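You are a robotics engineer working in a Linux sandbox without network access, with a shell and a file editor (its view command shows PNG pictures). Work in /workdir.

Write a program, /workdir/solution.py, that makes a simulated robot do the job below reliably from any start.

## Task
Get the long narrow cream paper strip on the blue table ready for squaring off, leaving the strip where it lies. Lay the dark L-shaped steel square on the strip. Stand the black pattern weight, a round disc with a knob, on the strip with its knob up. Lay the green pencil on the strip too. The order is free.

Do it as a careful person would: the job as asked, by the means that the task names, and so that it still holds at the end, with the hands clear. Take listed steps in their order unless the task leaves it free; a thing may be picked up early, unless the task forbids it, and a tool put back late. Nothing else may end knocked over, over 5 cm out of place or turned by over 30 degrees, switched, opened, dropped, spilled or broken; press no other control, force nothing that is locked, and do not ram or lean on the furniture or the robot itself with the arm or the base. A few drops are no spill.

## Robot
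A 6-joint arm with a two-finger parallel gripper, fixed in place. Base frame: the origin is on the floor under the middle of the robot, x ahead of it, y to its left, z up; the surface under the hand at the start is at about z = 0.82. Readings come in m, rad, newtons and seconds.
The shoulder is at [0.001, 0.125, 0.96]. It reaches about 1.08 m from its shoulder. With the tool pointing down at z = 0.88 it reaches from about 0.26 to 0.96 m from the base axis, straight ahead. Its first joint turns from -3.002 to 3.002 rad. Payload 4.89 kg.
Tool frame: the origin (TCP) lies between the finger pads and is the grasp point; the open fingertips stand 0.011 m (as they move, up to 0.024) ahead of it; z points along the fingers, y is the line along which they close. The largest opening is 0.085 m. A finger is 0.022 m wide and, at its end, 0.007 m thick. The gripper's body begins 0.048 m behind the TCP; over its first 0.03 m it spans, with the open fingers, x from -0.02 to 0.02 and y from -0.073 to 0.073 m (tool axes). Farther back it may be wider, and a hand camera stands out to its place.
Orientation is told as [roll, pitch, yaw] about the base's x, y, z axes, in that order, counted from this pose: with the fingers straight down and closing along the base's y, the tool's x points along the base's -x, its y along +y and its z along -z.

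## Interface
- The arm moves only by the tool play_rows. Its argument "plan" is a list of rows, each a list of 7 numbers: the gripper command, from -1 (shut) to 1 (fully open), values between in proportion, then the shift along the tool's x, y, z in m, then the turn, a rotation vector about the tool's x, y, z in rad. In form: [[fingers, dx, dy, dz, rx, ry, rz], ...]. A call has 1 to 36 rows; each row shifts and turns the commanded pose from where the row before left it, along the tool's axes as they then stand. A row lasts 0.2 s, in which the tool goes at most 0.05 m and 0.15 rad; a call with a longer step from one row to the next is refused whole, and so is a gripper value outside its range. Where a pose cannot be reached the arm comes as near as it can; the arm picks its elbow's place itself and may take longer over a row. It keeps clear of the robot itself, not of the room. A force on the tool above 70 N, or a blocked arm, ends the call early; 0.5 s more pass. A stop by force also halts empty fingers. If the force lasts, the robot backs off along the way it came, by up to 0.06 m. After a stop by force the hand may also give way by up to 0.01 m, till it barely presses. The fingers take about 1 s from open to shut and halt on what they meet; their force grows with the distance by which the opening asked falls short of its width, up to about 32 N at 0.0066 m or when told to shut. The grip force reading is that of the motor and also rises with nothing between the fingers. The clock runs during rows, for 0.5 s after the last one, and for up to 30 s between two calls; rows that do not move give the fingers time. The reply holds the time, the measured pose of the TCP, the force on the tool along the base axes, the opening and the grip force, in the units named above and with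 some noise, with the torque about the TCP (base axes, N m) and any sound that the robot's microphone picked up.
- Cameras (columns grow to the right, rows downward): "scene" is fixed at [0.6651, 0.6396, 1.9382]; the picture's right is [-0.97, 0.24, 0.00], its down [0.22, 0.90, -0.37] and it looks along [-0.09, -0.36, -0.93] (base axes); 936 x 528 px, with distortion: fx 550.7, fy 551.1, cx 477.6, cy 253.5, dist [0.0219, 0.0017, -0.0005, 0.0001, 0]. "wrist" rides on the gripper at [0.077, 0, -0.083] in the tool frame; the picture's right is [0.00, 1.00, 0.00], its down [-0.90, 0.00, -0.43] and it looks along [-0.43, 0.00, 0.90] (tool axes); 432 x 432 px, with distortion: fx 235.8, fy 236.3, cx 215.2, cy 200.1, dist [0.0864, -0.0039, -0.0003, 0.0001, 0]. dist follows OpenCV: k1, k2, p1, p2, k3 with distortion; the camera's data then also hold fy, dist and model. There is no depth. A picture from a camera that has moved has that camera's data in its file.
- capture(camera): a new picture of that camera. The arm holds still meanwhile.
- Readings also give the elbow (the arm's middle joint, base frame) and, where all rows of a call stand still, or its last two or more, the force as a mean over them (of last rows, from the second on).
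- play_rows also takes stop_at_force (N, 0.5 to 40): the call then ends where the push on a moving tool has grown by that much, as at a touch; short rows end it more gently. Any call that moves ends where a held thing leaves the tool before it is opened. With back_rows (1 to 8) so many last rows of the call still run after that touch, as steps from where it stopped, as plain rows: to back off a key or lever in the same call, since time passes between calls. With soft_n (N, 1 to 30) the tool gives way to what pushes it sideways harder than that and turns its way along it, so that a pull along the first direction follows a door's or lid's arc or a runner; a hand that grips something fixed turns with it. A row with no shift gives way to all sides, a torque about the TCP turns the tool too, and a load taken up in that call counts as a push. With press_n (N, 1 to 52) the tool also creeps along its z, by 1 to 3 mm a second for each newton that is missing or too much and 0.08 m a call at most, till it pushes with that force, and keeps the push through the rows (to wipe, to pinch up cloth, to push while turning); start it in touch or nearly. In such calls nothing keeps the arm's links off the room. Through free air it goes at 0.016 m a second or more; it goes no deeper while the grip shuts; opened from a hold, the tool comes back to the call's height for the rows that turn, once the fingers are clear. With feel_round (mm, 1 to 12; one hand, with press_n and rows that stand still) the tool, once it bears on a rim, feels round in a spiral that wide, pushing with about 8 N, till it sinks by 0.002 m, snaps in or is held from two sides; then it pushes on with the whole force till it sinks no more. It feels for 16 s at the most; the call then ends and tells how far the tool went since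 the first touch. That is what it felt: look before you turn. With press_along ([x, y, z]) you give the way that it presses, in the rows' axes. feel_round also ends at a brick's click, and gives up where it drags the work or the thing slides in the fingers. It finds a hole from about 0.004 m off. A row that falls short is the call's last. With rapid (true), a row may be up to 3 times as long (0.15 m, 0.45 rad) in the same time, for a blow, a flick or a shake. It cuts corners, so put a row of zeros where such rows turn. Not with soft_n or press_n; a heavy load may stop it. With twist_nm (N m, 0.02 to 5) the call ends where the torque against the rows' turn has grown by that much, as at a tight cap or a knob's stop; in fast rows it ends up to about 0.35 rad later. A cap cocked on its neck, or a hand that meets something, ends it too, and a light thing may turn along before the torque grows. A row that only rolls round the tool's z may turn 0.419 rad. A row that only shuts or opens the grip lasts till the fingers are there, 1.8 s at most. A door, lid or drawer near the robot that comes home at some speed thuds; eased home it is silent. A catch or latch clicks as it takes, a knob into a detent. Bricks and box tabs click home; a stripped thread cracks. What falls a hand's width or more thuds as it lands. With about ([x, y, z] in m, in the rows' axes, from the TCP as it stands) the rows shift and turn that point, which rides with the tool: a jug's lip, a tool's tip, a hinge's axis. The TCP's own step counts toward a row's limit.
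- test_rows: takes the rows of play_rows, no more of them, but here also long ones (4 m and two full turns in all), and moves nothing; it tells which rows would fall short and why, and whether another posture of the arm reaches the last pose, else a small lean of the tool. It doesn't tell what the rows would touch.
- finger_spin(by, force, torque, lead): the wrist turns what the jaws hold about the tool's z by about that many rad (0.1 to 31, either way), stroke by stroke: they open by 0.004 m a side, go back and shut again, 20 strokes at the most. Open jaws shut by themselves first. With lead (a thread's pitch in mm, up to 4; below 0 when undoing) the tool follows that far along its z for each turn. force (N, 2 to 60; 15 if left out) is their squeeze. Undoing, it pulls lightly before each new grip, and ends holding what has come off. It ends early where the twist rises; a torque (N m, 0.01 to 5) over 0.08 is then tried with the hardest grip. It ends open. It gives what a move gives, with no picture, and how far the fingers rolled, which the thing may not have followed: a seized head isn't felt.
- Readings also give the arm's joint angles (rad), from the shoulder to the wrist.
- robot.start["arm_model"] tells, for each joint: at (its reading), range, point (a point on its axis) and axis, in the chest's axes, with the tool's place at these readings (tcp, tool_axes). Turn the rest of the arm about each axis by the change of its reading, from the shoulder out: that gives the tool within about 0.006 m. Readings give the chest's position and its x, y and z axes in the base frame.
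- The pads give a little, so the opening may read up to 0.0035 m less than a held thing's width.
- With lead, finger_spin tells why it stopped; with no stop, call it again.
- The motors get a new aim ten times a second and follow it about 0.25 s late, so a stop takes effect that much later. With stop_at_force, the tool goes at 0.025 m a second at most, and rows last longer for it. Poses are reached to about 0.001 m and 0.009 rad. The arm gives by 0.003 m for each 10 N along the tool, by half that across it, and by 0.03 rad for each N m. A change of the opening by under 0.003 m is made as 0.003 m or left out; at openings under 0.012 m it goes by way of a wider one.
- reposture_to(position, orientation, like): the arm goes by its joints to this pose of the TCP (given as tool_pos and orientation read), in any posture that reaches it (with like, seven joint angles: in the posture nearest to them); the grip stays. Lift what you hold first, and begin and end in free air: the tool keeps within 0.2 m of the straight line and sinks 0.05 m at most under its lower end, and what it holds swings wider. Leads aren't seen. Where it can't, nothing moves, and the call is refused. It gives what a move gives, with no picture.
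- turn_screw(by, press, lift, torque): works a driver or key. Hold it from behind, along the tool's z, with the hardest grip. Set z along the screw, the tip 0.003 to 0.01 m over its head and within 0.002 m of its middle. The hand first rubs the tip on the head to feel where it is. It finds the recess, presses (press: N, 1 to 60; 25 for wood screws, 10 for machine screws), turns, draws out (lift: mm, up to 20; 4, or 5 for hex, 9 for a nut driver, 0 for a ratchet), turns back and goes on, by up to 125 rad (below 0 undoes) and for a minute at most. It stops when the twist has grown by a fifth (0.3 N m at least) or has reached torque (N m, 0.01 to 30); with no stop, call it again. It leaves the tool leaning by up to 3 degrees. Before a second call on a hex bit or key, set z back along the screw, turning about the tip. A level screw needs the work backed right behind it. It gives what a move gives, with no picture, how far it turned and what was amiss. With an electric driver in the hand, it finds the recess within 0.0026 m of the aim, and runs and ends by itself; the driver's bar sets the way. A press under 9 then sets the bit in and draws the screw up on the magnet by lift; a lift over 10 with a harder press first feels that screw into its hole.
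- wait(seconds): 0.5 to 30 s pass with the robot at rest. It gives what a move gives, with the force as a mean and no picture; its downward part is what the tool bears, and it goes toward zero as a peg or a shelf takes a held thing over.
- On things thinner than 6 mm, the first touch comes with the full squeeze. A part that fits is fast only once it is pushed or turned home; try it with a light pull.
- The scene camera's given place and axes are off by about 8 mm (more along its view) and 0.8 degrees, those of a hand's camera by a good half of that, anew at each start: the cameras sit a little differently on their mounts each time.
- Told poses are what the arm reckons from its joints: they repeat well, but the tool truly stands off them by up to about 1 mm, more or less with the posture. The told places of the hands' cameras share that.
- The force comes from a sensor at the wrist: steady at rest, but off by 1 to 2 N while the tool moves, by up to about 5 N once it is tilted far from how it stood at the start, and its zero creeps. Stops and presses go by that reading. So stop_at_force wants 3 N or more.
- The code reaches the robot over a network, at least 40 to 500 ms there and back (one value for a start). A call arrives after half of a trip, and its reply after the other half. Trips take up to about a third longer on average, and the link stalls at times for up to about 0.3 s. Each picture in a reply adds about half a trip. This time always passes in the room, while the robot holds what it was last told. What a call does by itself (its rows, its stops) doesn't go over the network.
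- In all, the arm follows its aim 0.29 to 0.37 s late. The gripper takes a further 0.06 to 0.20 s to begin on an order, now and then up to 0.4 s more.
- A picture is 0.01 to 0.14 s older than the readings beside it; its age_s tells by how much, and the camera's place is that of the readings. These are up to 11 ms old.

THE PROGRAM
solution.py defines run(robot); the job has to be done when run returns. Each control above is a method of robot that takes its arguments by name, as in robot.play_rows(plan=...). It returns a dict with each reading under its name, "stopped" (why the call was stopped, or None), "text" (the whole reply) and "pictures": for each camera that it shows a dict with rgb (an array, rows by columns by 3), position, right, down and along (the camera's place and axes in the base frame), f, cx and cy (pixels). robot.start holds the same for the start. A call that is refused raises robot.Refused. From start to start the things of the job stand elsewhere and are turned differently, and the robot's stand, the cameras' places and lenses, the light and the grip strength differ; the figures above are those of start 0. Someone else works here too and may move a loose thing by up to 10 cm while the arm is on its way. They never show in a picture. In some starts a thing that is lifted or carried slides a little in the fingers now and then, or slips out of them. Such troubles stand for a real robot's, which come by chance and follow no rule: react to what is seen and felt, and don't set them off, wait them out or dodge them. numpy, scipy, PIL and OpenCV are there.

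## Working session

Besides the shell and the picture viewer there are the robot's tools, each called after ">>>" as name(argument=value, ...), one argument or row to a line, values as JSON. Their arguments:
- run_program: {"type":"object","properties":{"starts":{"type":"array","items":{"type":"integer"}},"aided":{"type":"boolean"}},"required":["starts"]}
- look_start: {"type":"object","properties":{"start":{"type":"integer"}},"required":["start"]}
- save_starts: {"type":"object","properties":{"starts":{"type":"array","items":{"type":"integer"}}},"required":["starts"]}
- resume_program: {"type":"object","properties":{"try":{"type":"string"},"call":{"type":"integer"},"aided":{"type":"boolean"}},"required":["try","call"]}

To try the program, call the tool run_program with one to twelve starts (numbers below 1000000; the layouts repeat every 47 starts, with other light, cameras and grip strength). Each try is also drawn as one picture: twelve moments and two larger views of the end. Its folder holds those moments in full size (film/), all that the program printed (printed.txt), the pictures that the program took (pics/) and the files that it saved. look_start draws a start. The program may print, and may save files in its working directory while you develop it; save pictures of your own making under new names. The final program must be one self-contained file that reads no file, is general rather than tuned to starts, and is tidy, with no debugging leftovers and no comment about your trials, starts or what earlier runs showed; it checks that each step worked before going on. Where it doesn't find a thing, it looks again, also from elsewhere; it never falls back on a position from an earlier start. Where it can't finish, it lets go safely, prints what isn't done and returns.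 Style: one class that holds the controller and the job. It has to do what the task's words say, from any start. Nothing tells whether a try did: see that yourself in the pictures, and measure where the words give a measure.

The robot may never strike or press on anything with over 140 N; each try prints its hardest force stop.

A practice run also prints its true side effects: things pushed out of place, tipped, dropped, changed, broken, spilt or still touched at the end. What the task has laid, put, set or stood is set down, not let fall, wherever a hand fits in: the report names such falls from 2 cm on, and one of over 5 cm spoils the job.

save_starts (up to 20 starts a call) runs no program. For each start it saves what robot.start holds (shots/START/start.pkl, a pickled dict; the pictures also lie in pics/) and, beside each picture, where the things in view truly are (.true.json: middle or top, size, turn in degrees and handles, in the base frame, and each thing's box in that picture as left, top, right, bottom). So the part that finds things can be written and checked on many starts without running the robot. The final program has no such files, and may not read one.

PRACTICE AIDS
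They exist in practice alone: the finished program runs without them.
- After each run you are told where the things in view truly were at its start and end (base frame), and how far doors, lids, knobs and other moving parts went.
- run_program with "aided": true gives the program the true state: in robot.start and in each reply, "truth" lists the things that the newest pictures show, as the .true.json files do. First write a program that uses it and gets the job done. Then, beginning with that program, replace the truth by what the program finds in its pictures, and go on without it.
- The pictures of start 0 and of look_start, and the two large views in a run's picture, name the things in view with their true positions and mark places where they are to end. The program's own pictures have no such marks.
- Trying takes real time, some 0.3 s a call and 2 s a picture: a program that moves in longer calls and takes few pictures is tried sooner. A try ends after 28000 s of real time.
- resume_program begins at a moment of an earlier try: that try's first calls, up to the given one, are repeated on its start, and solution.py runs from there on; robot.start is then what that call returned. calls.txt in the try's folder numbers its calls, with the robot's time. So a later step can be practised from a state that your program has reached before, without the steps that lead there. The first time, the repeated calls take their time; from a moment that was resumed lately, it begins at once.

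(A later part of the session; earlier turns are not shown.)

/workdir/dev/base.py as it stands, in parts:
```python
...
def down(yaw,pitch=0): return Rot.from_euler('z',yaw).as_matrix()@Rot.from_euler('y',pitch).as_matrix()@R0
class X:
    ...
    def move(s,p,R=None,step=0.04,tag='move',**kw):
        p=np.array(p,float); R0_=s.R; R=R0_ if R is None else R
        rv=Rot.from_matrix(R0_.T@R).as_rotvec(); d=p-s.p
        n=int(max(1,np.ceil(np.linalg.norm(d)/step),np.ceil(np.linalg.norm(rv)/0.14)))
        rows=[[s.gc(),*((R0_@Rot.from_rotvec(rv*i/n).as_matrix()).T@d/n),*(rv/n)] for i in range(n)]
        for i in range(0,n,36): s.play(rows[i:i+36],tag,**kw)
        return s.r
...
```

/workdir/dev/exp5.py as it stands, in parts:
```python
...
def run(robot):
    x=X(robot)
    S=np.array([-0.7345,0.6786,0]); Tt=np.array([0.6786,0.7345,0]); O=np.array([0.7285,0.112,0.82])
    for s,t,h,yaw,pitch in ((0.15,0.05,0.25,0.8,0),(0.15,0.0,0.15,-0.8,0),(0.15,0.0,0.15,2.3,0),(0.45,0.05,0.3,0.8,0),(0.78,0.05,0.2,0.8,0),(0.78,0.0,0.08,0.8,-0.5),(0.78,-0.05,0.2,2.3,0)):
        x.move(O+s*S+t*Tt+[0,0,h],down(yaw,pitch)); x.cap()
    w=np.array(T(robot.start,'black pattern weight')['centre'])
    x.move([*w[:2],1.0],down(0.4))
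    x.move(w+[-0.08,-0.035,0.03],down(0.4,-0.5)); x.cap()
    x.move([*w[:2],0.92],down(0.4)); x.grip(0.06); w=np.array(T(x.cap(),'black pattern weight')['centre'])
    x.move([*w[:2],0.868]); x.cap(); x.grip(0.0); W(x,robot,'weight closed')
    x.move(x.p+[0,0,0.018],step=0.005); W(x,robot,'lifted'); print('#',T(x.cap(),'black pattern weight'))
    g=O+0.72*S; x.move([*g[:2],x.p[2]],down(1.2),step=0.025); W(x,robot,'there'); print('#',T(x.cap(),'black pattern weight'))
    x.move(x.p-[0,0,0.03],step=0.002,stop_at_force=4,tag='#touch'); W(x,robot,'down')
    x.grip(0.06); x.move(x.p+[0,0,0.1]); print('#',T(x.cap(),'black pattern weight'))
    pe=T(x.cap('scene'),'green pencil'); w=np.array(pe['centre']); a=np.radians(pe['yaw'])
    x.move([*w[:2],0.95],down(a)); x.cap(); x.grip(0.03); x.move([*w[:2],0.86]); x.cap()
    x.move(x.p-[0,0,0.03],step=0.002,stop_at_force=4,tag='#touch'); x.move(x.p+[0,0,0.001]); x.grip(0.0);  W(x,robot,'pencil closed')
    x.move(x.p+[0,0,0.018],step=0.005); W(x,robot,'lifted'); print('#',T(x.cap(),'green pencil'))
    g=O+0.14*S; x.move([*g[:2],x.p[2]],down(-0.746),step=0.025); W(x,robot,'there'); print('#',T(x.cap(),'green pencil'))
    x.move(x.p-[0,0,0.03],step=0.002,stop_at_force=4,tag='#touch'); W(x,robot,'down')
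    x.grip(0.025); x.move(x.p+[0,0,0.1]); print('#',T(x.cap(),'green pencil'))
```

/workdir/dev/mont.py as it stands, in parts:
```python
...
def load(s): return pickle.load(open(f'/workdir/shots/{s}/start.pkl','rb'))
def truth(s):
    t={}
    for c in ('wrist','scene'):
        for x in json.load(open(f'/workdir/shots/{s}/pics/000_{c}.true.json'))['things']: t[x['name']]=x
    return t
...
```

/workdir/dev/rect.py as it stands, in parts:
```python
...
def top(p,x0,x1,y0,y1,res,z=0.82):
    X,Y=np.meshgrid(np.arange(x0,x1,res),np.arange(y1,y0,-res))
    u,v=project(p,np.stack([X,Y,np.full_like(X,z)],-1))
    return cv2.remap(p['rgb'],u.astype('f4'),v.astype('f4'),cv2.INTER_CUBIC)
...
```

View /workdir/dev/z.png

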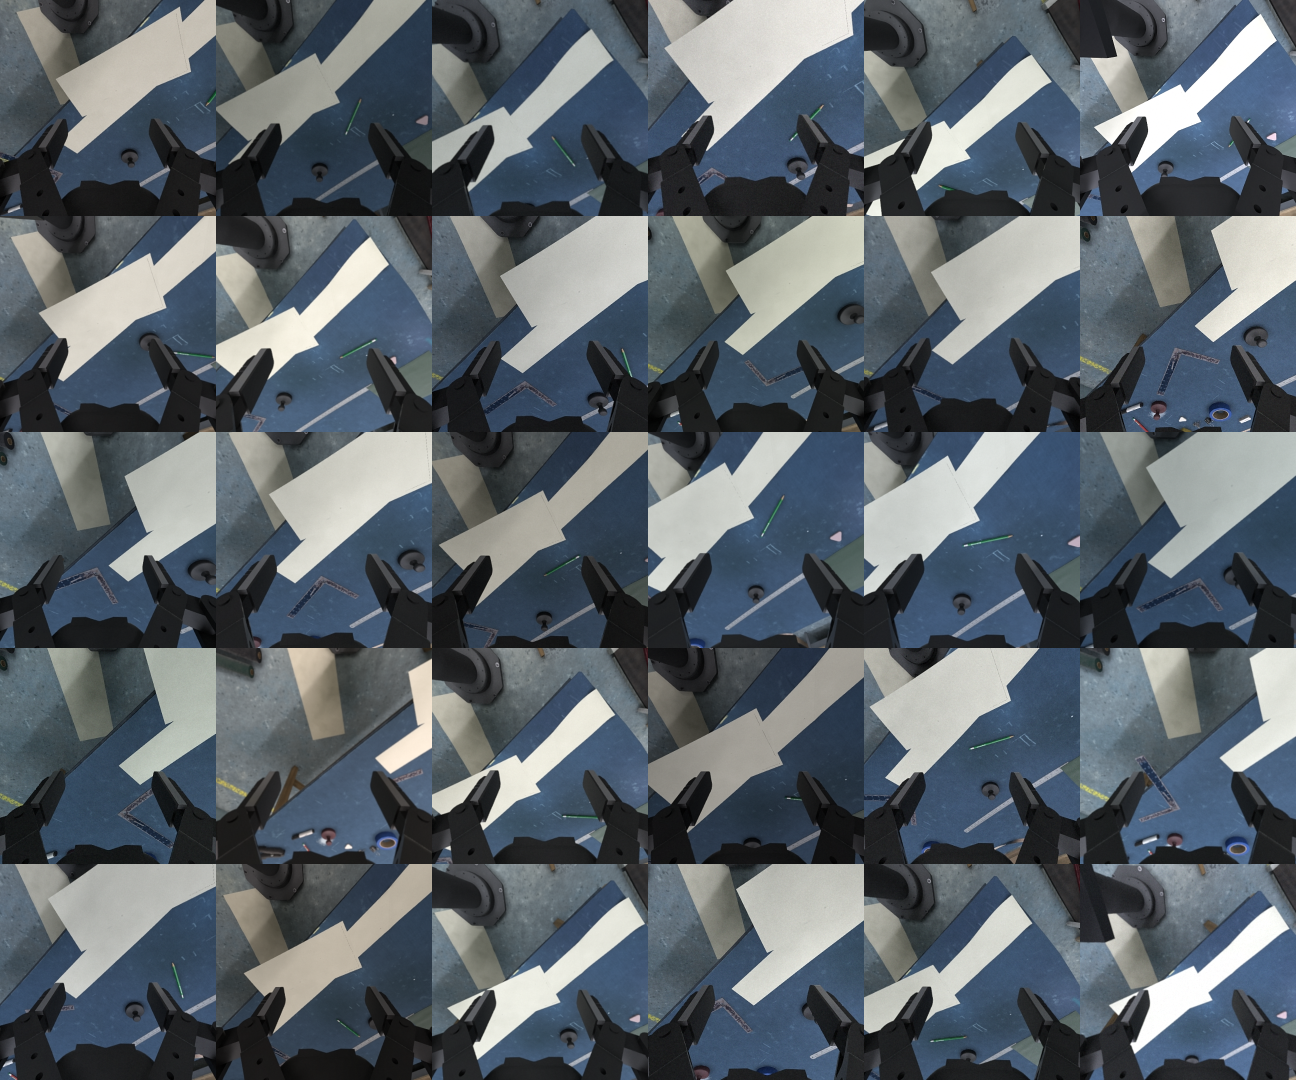

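```bash
cd /workdir; ls; ls dev runs; cat dev/mont.py dev/rect.py dev/base.py dev/kin.py dev/sheet.py dev/pr.sh; cat solution.py
```

```text
dev
pics
runs
shots
solution.py
start0
dev:
base.py
exp3.py
exp4.py
exp5.py
kin.py
m0.png
m12.png
m18.png
m24.png
m30.png
m36.png
m42.png
m6.png
mont.py
pr.sh
rect.py
sheet.py
t0.png
t12.png
t24.png
t36.png
z.png
z2.png

runs:
004_start0
005_start0
006_start0
007_start0
008_start0
009_start0
010_start0
011_start0
011_start141
011_start27
011_start4
011_start47
011_start94
import pickle, numpy as np, cv2, sys, json
def load(s): return pickle.load(open(f'/workdir/shots/{s}/start.pkl','rb'))
def truth(s):
    t={}
    for c in ('wrist','scene'):
        for x in json.load(open(f'/workdir/shots/{s}/pics/000_{c}.true.json'))['things']: t[x['name']]=x
    return t
if __name__=='__main__':
    for k in range(0,48,6):
        ims=[]
        for s in range(k,k+6):
            im=load(s)['pictures']['scene']['rgb'][:,:,::-1].copy()
            im=cv2.resize(im,(936,528))
            cv2.putText(im,str(s),(10,30),0,1,(0,255,255),2); ims.append(im)
        cv2.imwrite(f'/workdir/dev/m{k}.png',np.vstack([np.hstack(ims[i:i+2]) for i in (0,2,4)]))
    for s in range(60):
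        d=load(s);t=truth(s)
        print(s,d['tool_pos'],d['orientation'],d['chest position'],d['pictures']['scene']['position'],d['pictures']['scene']['rgb'].shape,d['pictures']['scene']['f'])
        for n,x in t.items(): print('    ',n,x['centre'],x.get('size'),x.get('yaw'),x.get('foot_top_z'),x.get('top_z'))
from mont import *
def project(p,P):
    d=P-p['position']; z=d@p['along']; x=d@p['right']/z; y=d@p['down']/z
    k1,k2,p1,p2,k3=p['dist']; r2=x*x+y*y; g=1+k1*r2+k2*r2*r2+k3*r2**3
    u=p['f']*(x*g+2*p1*x*y+p2*(r2+2*x*x))+p['cx']; v=p['fy']*(y*g+p1*(r2+2*y*y)+2*p2*x*y)+p['cy']
    bad=(z<0.01)|(r2>4)
    return np.where(bad,-99,u),np.where(bad,-99,v)
def top(p,x0,x1,y0,y1,res,z=0.82):
    X,Y=np.meshgrid(np.arange(x0,x1,res),np.arange(y1,y0,-res))
    u,v=project(p,np.stack([X,Y,np.full_like(X,z)],-1))
    return cv2.remap(p['rgb'],u.astype('f4'),v.astype('f4'),cv2.INTER_CUBIC)
if __name__=='__main__':
  for k in range(0,48,12):
    ims=[]
    for s in range(k,k+12):
        d=load(s);res=0.003
        im=top(d['pictures']['scene'],-0.1,1.4,-0.45,1.05,res)[:,:,::-1].copy()
        f=lambda x,y:(int((x+0.1)/res),int((1.05-y)/res))
        cv2.circle(im,f(0,0),int(0.96/res),(0,0,255),1); cv2.circle(im,f(0,0),4,(0,0,255),-1)
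        t=truth(s); cv2.circle(im,f(*t['steel square']['centre'][:2]),2,(0,255,255),-1)
        cv2.putText(im,str(s),(10,30),0,1,(0,255,255),2); ims.append(im[:500,:500])
    cv2.imwrite(f'/workdir/dev/t{k}.png',np.vstack([np.hstack(ims[i:i+4]) for i in (0,4,8)]))
import numpy as np, cv2, pickle
from scipy.spatial.transform import Rotation as Rot
R0=np.diag([-1.,1,-1])
def down(yaw,pitch=0): return Rot.from_euler('z',yaw).as_matrix()@Rot.from_euler('y',pitch).as_matrix()@R0
class X:
    def __init__(s,robot):
        s.robot=robot; s.r=robot.start; s.g=0.085; s.n=0
    @property
    def p(s): return np.array(s.r['tool_pos'])
    @property
    def R(s): return Rot.from_euler('xyz',s.r['orientation']).as_matrix()@R0
    def play(s,rows,tag='',**kw):
        s.r=s.robot.play_rows(plan=[[float(v) for v in r] for r in rows],**kw)
        r=s.r
        print(tag,'t',r['time_s'],'p',r['tool_pos'],'o',r['orientation'],'F',r['wrist_force'],'T',r['wrist_torque'],'gap',r['finger_gap'],r['grip_force'],'stop',r['stopped'],list(r.get('pictures',{})))
        return r
    def gc(s): return 2*s.g/0.085-1
    def move(s,p,R=None,step=0.04,tag='move',**kw):
        p=np.array(p,float); R0_=s.R; R=R0_ if R is None else R
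        rv=Rot.from_matrix(R0_.T@R).as_rotvec(); d=p-s.p
        n=int(max(1,np.ceil(np.linalg.norm(d)/step),np.ceil(np.linalg.norm(rv)/0.14)))
        rows=[[s.gc(),*((R0_@Rot.from_rotvec(rv*i/n).as_matrix()).T@d/n),*(rv/n)] for i in range(n)]
        for i in range(0,n,36): s.play(rows[i:i+36],tag,**kw)
        return s.r
    def grip(s,g,n=1,**kw):
        s.g=g; return s.play([[s.gc(),0,0,0,0,0,0]]*n,'grip',**kw)
    def cap(s,c='wrist'):
        r=s.robot.capture(camera=c); p=r['pictures'][c]
        pickle.dump(r,open(f'cap{s.n}.pkl','wb')); s.n+=1
        return r
def T(r,n): return [t for t in r['truth'] if t['name']==n][0]
from mont import *
from base import down
def ik(p,R):
    W=p-0.242*R[:,2]-np.array([0.06,0,0.96]); r=np.hypot(*W[:2])
    q1=np.arctan2(W[1],W[0])-np.arcsin(0.134/r); h=np.array([np.cos(q1),np.sin(q1),0]); l=np.array([-h[1],h[0],0])
    a=np.cross(l,R[:,2]); a/=np.linalg.norm(a); P=W+0.1*a
    return np.hypot(P@h,P[2]), np.arctan2(np.cross(a,R[:,0])@R[:,2],a@R[:,0])
if __name__=='__main__':
  for s in range(47):
    sq=truth(s)['steel square']; a=np.radians(sq['yaw']); u=np.array([np.cos(a),np.sin(a),0]); v=np.array([-u[1],u[0],0])
    c=np.array(sq['centre'])-0.1525*u-0.1015*v
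    def best(pt,yaw):
        o=[]
        for pitch in (0.15,0.2,0.3,0.4,0.5,0.6):
            o.append(min(ik(pt+[0,0,0.02]-0.022*down(yaw,sg*pitch)[:,2],down(yaw,sg*pitch))[0] for sg in (1,-1)))
        ok=[p for p,d in zip((0.15,0.2,0.3,0.4,0.5,0.6),o) if d<0.805]
        return ok[0] if ok else '--%.3f'%min(o)
    print(s,sq['yaw'],'long:',[best(c+k*u+0.0175*v,a) for k in (0.06,0.113,0.28)],'short:',[best(c+k*v+0.0125*u,a+np.pi/2) for k in (0.06,0.18)])
import sys,cv2,numpy as np,glob
def sheet(files,out,cols=4,w=480):
    ims=[]
    for f in files:
        im=cv2.imread(f); k=w/max(im.shape[:2]); im=cv2.resize(im,None,fx=k,fy=k,interpolation=cv2.INTER_CUBIC if k>1 else cv2.INTER_AREA)
        c=np.zeros((w,w,3),'u1'); c[:im.shape[0],:im.shape[1]]=im[:w,:w]
        cv2.putText(c,f.split('/')[-1][:-4],(5,18),0,0.55,(0,255,255),1); ims.append(c)
    while len(ims)%cols: ims.append(np.zeros_like(ims[0]))
    cv2.imwrite(out,np.vstack([np.hstack(ims[i:i+cols]) for i in range(0,len(ims),cols)]))
if __name__=='__main__': sheet(sys.argv[1:],'/workdir/dev/z.png')
grep -v '^move.*None\|^grip.*None' $1/printed.txt | sed 's/stopped in row//; s/: the force on.*//; s/; the commanded.*//; s/.name.: .steel square., //; s/.size.: [^]]*], //' | cut -c1-200
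import numpy as np, cv2, pickle
from scipy.spatial.transform import Rotation as Rot
R0=np.diag([-1.,1,-1])
def down(yaw,pitch=0): return Rot.from_euler('z',yaw).as_matrix()@Rot.from_euler('y',pitch).as_matrix()@R0
class X:
    def __init__(s,robot):
        s.robot=robot; s.r=robot.start; s.g=0.085; s.n=0
    @property
    def p(s): return np.array(s.r['tool_pos'])
    @property
    def R(s): return Rot.from_euler('xyz',s.r['orientation']).as_matrix()@R0
    def play(s,rows,tag='',**kw):
        s.r=s.robot.play_rows(plan=[[float(v) for v in r] for r in rows],**kw)
        r=s.r
        print(tag,'t',r['time_s'],'p',r['tool_pos'],'o',r['orientation'],'F',r['wrist_force'],'T',r['wrist_torque'],'gap',r['finger_gap'],r['grip_force'],'stop',r['stopped'],list(r.get('pictures',{})))
        return r
    def gc(s): return 2*s.g/0.085-1
    def move(s,p,R=None,step=0.04,tag='move',**kw):
        p=np.array(p,float); R0_=s.R; R=R0_ if R is None else R
        rv=Rot.from_matrix(R0_.T@R).as_rotvec(); d=p-s.p
        n=int(max(1,np.ceil(np.linalg.norm(d)/step),np.ceil(np.linalg.norm(rv)/0.14)))
        rows=[[s.gc(),*((R0_@Rot.from_rotvec(rv*i/n).as_matrix()).T@d/n),*(rv/n)] for i in range(n)]
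        for i in range(0,n,36): s.play(rows[i:i+36],tag,**kw)
        return s.r
    def grip(s,g,n=1,**kw):
        s.g=g; return s.play([[s.gc(),0,0,0,0,0,0]]*n,'grip',**kw)
    def cap(s,c='wrist'):
        r=s.robot.capture(camera=c); p=r['pictures'][c]
        pickle.dump(r,open(f'cap{s.n}.pkl','wb')); s.n+=1
        return r
def T(r,n): return [t for t in r['truth'] if t['name']==n][0]
def frame(r):
    sq=T(r,'steel square')
    a=np.radians(sq['yaw']); u=np.array([np.cos(a),np.sin(a),0]); v=np.array([-u[1],u[0],0])
    return np.array(sq['centre'])-0.1525*u-0.1015*v,u,v,a
def run(robot):
    x=X(robot)
    corner,u,v,a=frame(robot.start)
    gp=corner+0.11*u+0.016*v
    x.grip(0.05)
    x.move([*gp[:2],1.0],down(a+np.pi)); x.move([*gp[:2],0.86])
    for k in range(10):
        pitch=-0.16 if k%4<2 else -0.3; gentle=k%2
        corner,u,v,a=frame(x.cap('scene'))
        gp=corner+0.115*u+0.0175*v
        R=down(a+np.pi,pitch)
        low=0.022*R[:,2]+0.011*R[:,0]*-np.sign(R[2,0])
        tip=gp.copy(); tip[2]=0.828
        x.move(tip-low,R)
        x.move(x.p-[0,0,0.02],step=0.002,stop_at_force=4,tag='touch'); z0=x.p[2]
        x.grip(0,1); g0=x.r['finger_gap']
        d=np.array([0.86,0.03,0])-gp; d[2]=0; d=R.T@(d/np.linalg.norm(d))
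        if gentle:
            w=np.sin(np.linspace(0,2*np.pi,30))*0.005
            rows=[[-1,*(R.T@[0,0,0.003]),0,0,0]]*6+[[-1,*(d*e),0,0,0] for e in w]
        else:
            rows=[[-1,*(R.T@[0,0,0.0045]),0,0,0]]*4+([[-1,*(d*0.02),0,0,0]]*2+[[-1,*(-d*0.02),0,0,0]]*2)*2+[[-1,0,0,0,0,0,0]]*24
        r=x.play(rows); t=T(x.cap('scene'),'steel square')
        print('#',k,pitch,'gentle' if gentle else 'abrupt',g0,r['finger_gap'],(r['stopped'] or '')[:20],t['tilt'],t['foot_top_z'])
        if r['finger_gap']>0.02: x.move([*x.p[:2],z0+0.003],step=0.004)
        x.grip(0.05,2); x.move([*x.p[:2],0.865])
```

View /workdir/start0/pics/000_scene.png

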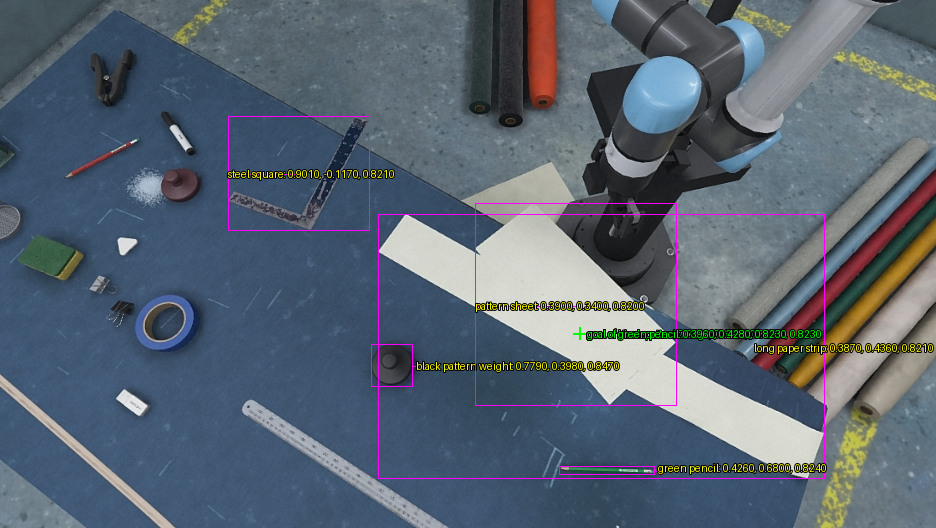

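```bash
cd /workdir/dev; cat > /tmp/a.py <<'E'
import sys; sys.path.insert(0,'/workdir/dev')
from rect import *
for k in (0,24):
    ims=[]
    for s in range(k,k+24):
        d=load(s);res=0.004;t=truth(s)
        c=np.array(t['long paper strip']['centre'][:2])-[0.387,0.436]
        x0,y1=0.1+c[0],0.95+c[1]
        im=top(d['pictures']['scene'],x0,x0+1.3,y1-1.4,y1,res)[:,:,::-1].copy()
        im=np.clip(im.astype('f4')*(90/np.median(im[100:200,150:250])),0,255).astype('u1')
        f=lambda x,y:(int((x-x0)/res),int((y1-y)/res))
        for n in ('steel square','black pattern weight','green pencil'):
            if n in t: cv2.circle(im,f(*t[n]['centre'][:2]),3,(0,255,255),-1)
        cv2.putText(im,str(s),(5,20),0,0.7,(0,255,255),2); ims.append(im[:348,:324])
    cv2.imwrite(f'/workdir/dev/t{k}.png',np.vstack([np.hstack(ims[i:i+6]) for i in (0,6,12,18)]))
E
python3 /tmp/a.py
```

```text
(no output)
```

View /workdir/dev/t0.png

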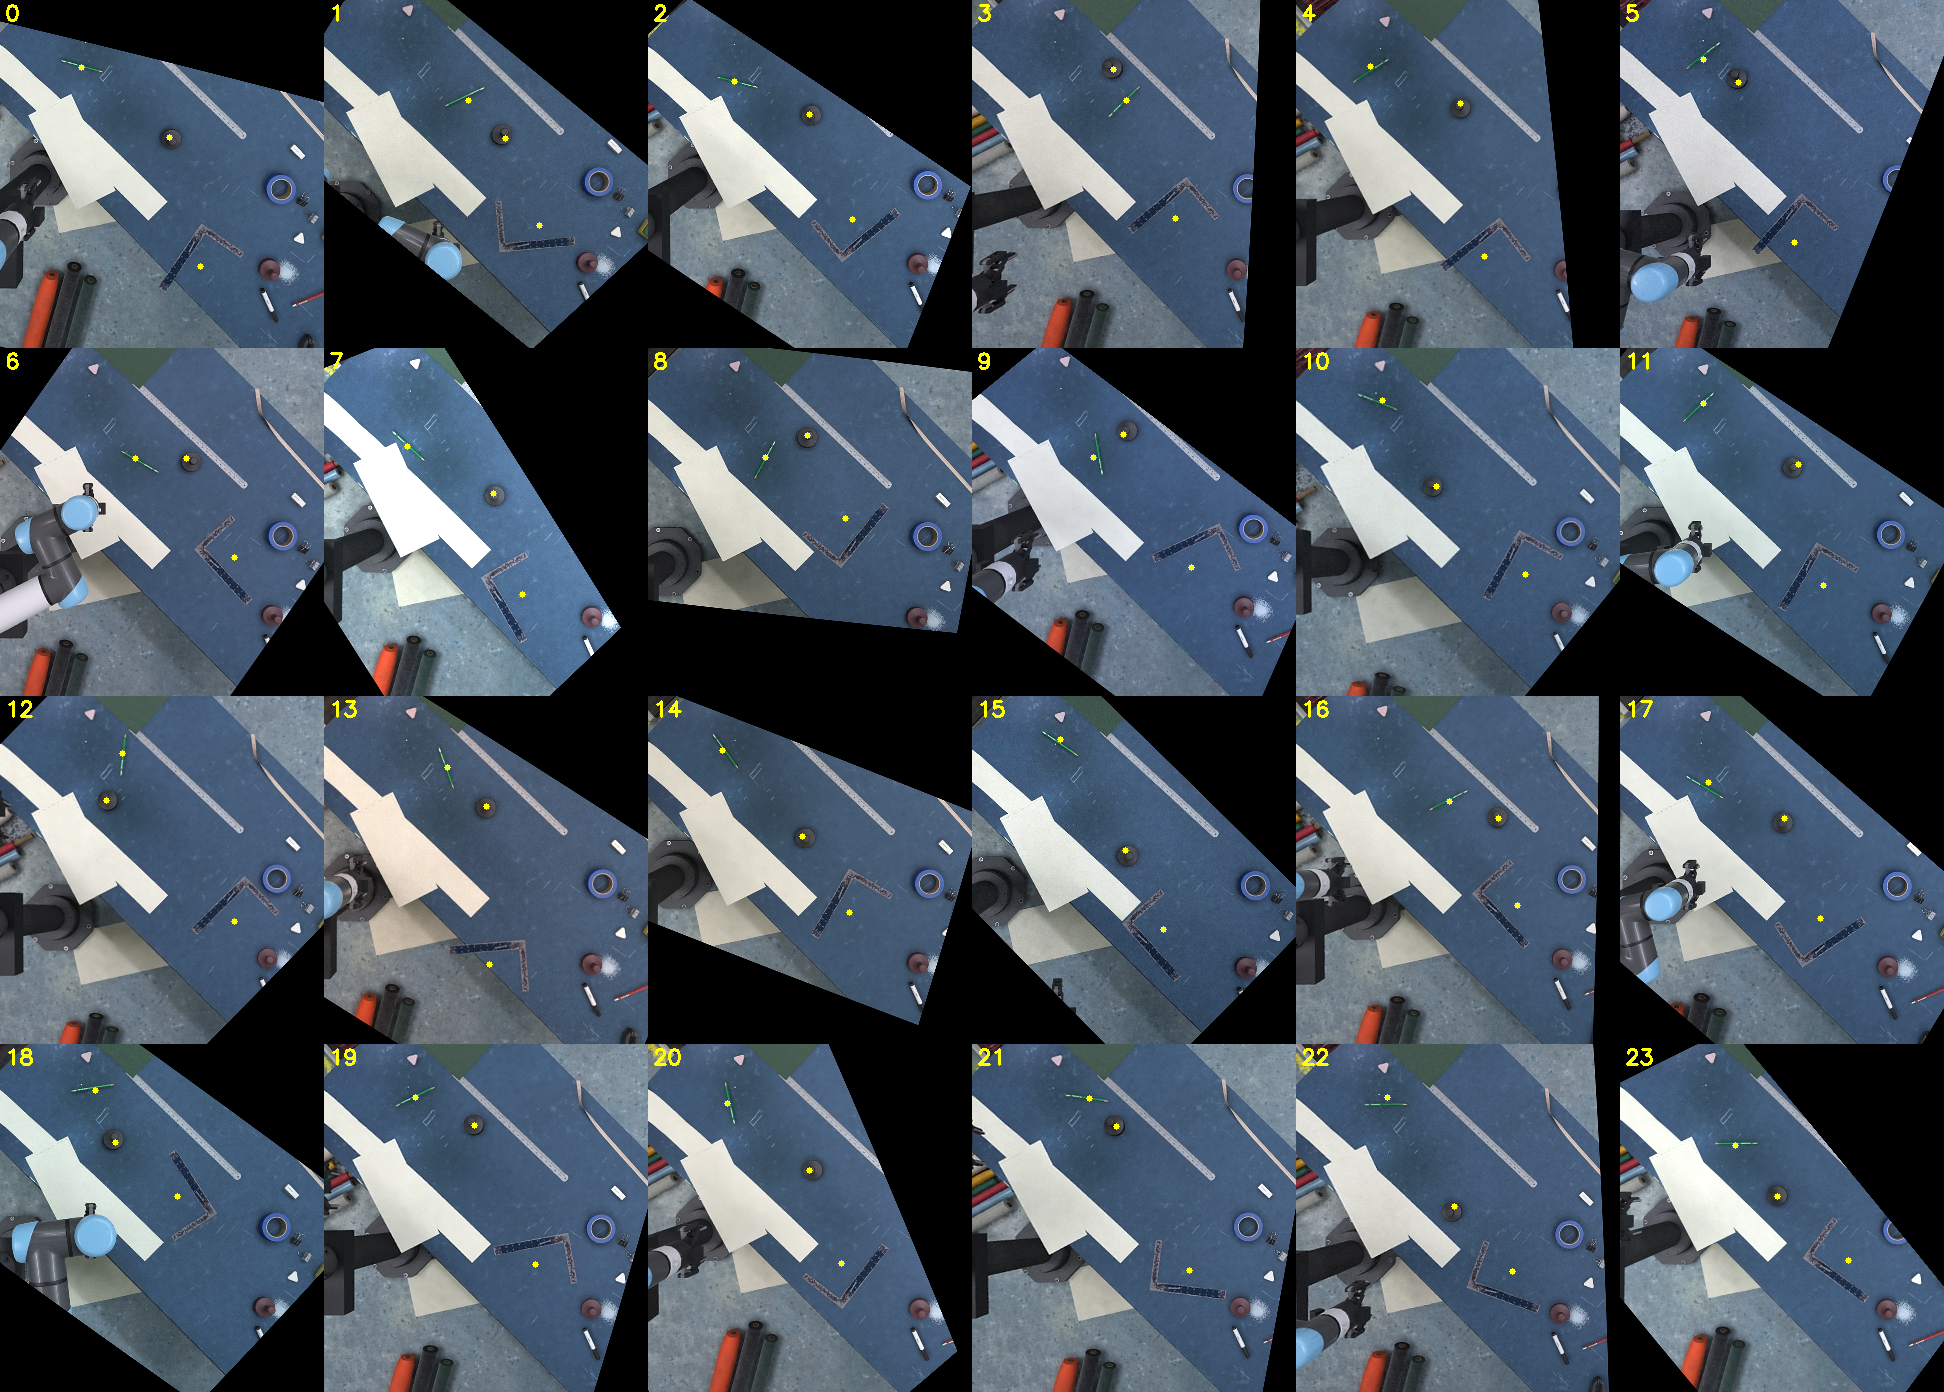

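View /workdir/dev/t24.png

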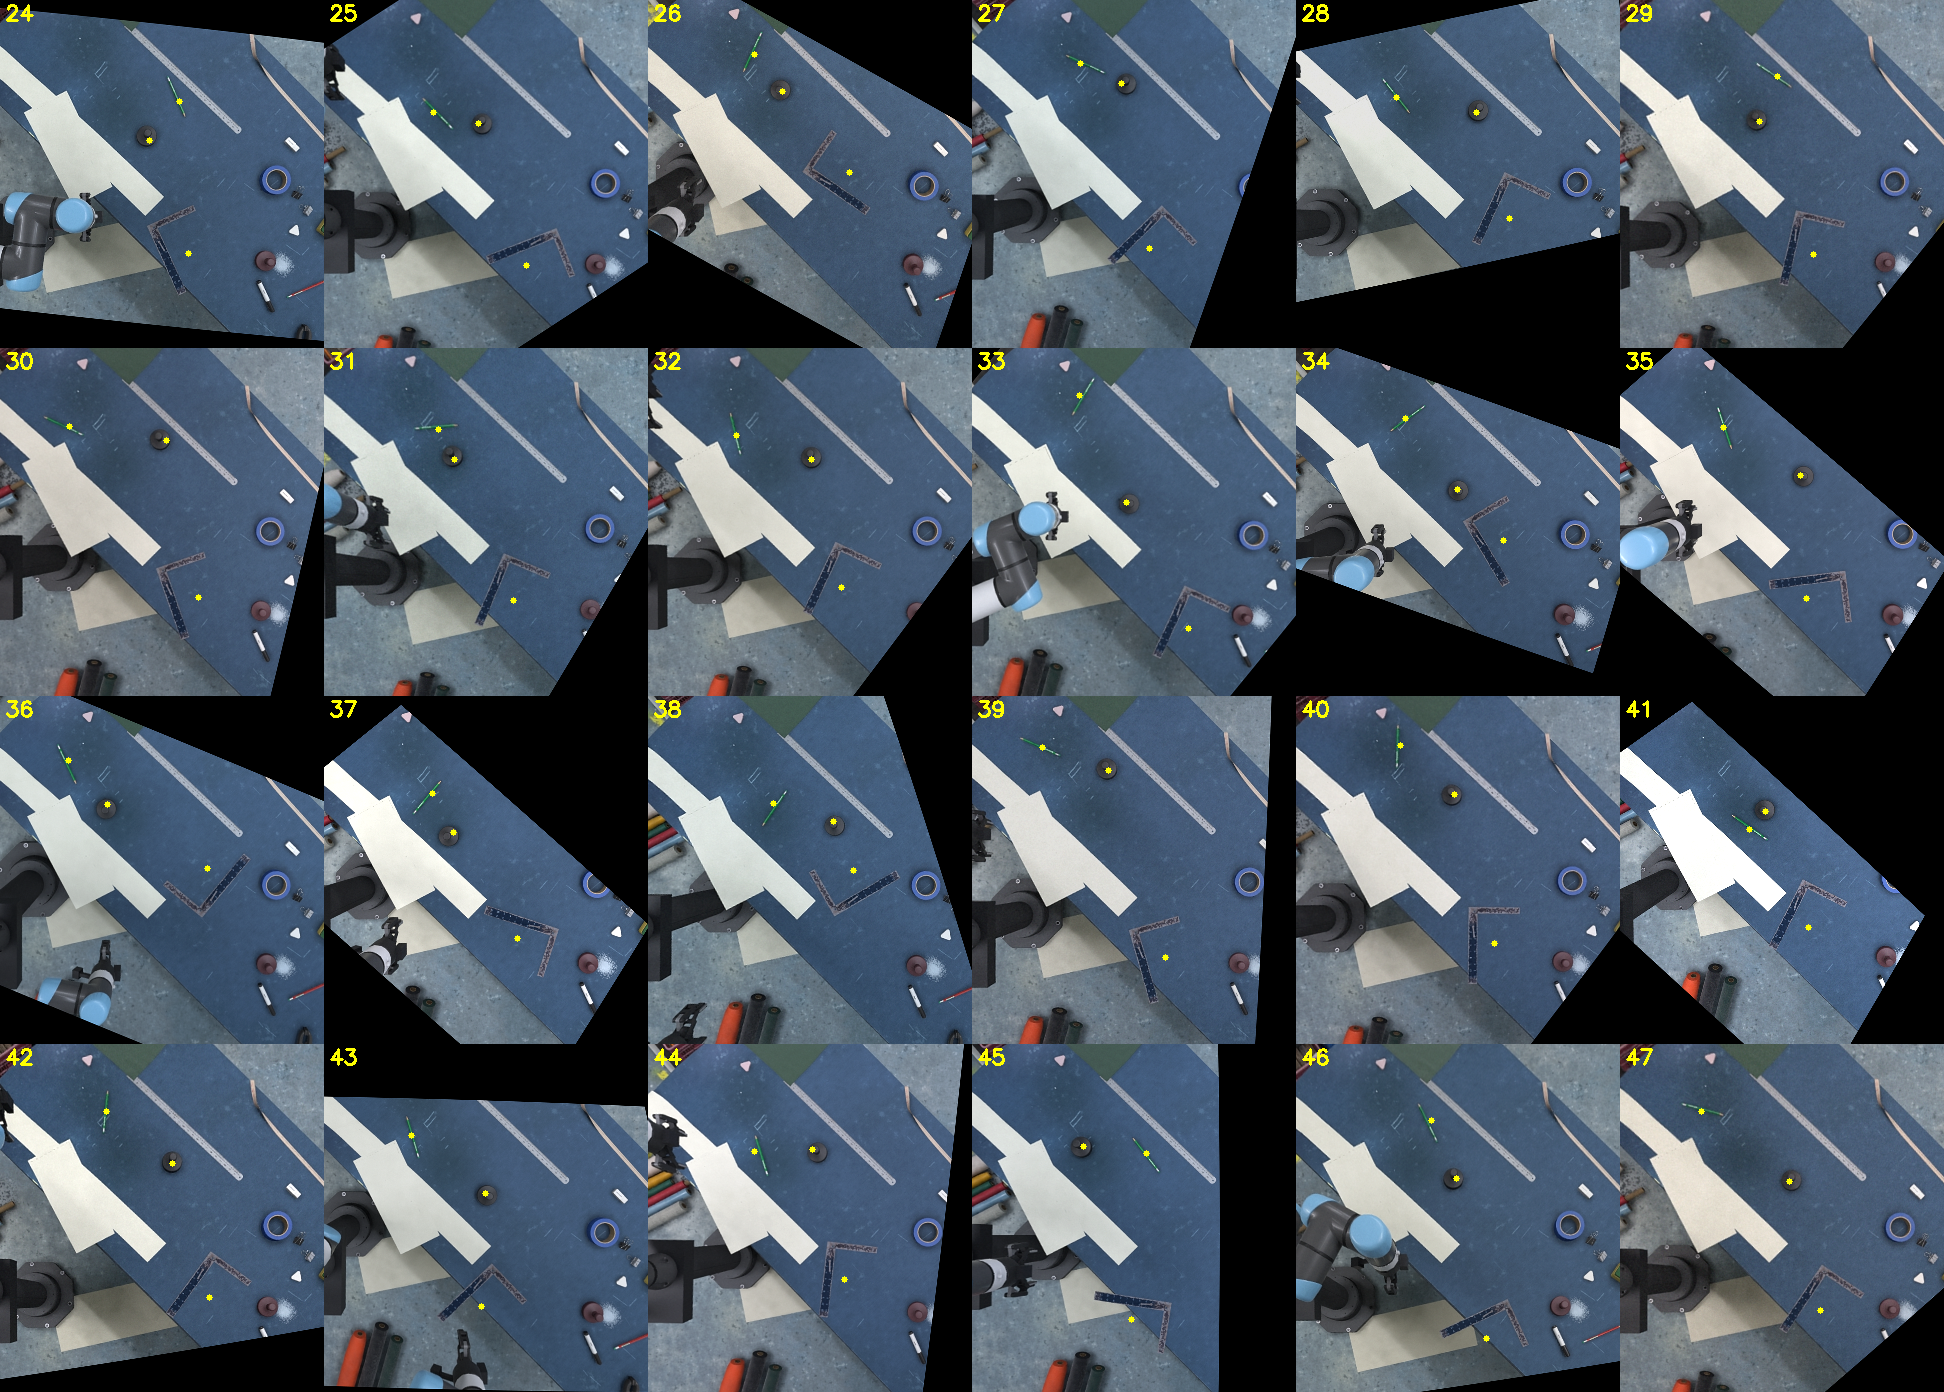

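```bash
cd /workdir; cp solution.py dev/exp6.py; cat dev/base.py > solution.py; cat >> solution.py <<'E'
def run(robot):
    x=X(robot); x.play=lambda rows,tag='',**kw: setattr(x,'r',robot.play_rows(plan=[[float(v) for v in r] for r in rows],**kw))
    tr={t['name']:t for t in robot.start['truth']}
    def cap(tag):
        r=robot.capture(camera='wrist'); r['reading']={k:x.r[k] for k in ('tool_pos','orientation','finger_gap')}; r['tag']=tag
        for t in r['truth']: tr[t['name']]=t
        r['all']=dict(tr)
        pickle.dump(r,open(f'cap{x.n:02d}.pkl','wb')); x.n+=1
    def view(pt,yaw,h,pitch=0):
        R=down(yaw,pitch); a=0.14
        d=R@np.array([-np.sin(a),0,np.cos(a)])
        cam=np.array([pt[0],pt[1],0.82])+d*h/d[2]
        x.move(cam-R@[0.077,0,-0.083],R,step=0.048)
    c=np.array(tr['long paper strip']['centre'][:2]); S=np.array([-0.7345,0.6786])
    for s,yaw,h in ((0.3,0.82,0.42),(-0.3,0.82,0.42),(-0.33,2.2,0.3),(-0.33,0.8,0.25),(-0.33,-0.8,0.3)):
        view(c+s*S,yaw,h); cap('paper')
    for n in ('green pencil','black pattern weight'):
        p=np.array(tr[n]['centre'][:2]); hd=np.arctan2(p[1],p[0]-0.06)
        view(p,hd,0.33,-0.35); cap(n)
    sq=tr['steel square']; a=np.radians(sq['yaw']); u=np.array([np.cos(a),np.sin(a)]); v=np.array([-u[1],u[0]])
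    p=np.array(sq['centre'][:2])-0.04*v; hd=np.arctan2(p[1],p[0]-0.06)
    view(p,hd,0.42,-0.4); cap('steel square')
    gp=np.array(sq['centre'][:2])-0.0375*u-0.084*v
    yaw=a if np.cos(a-hd)>0 else a+np.pi
    x.g=0.046
    x.move([*gp,0.99],down(yaw,-0.35)); cap('steel square')
    x.move([*gp,0.875]); cap('steel square')
E

```

```text
(no output)
```

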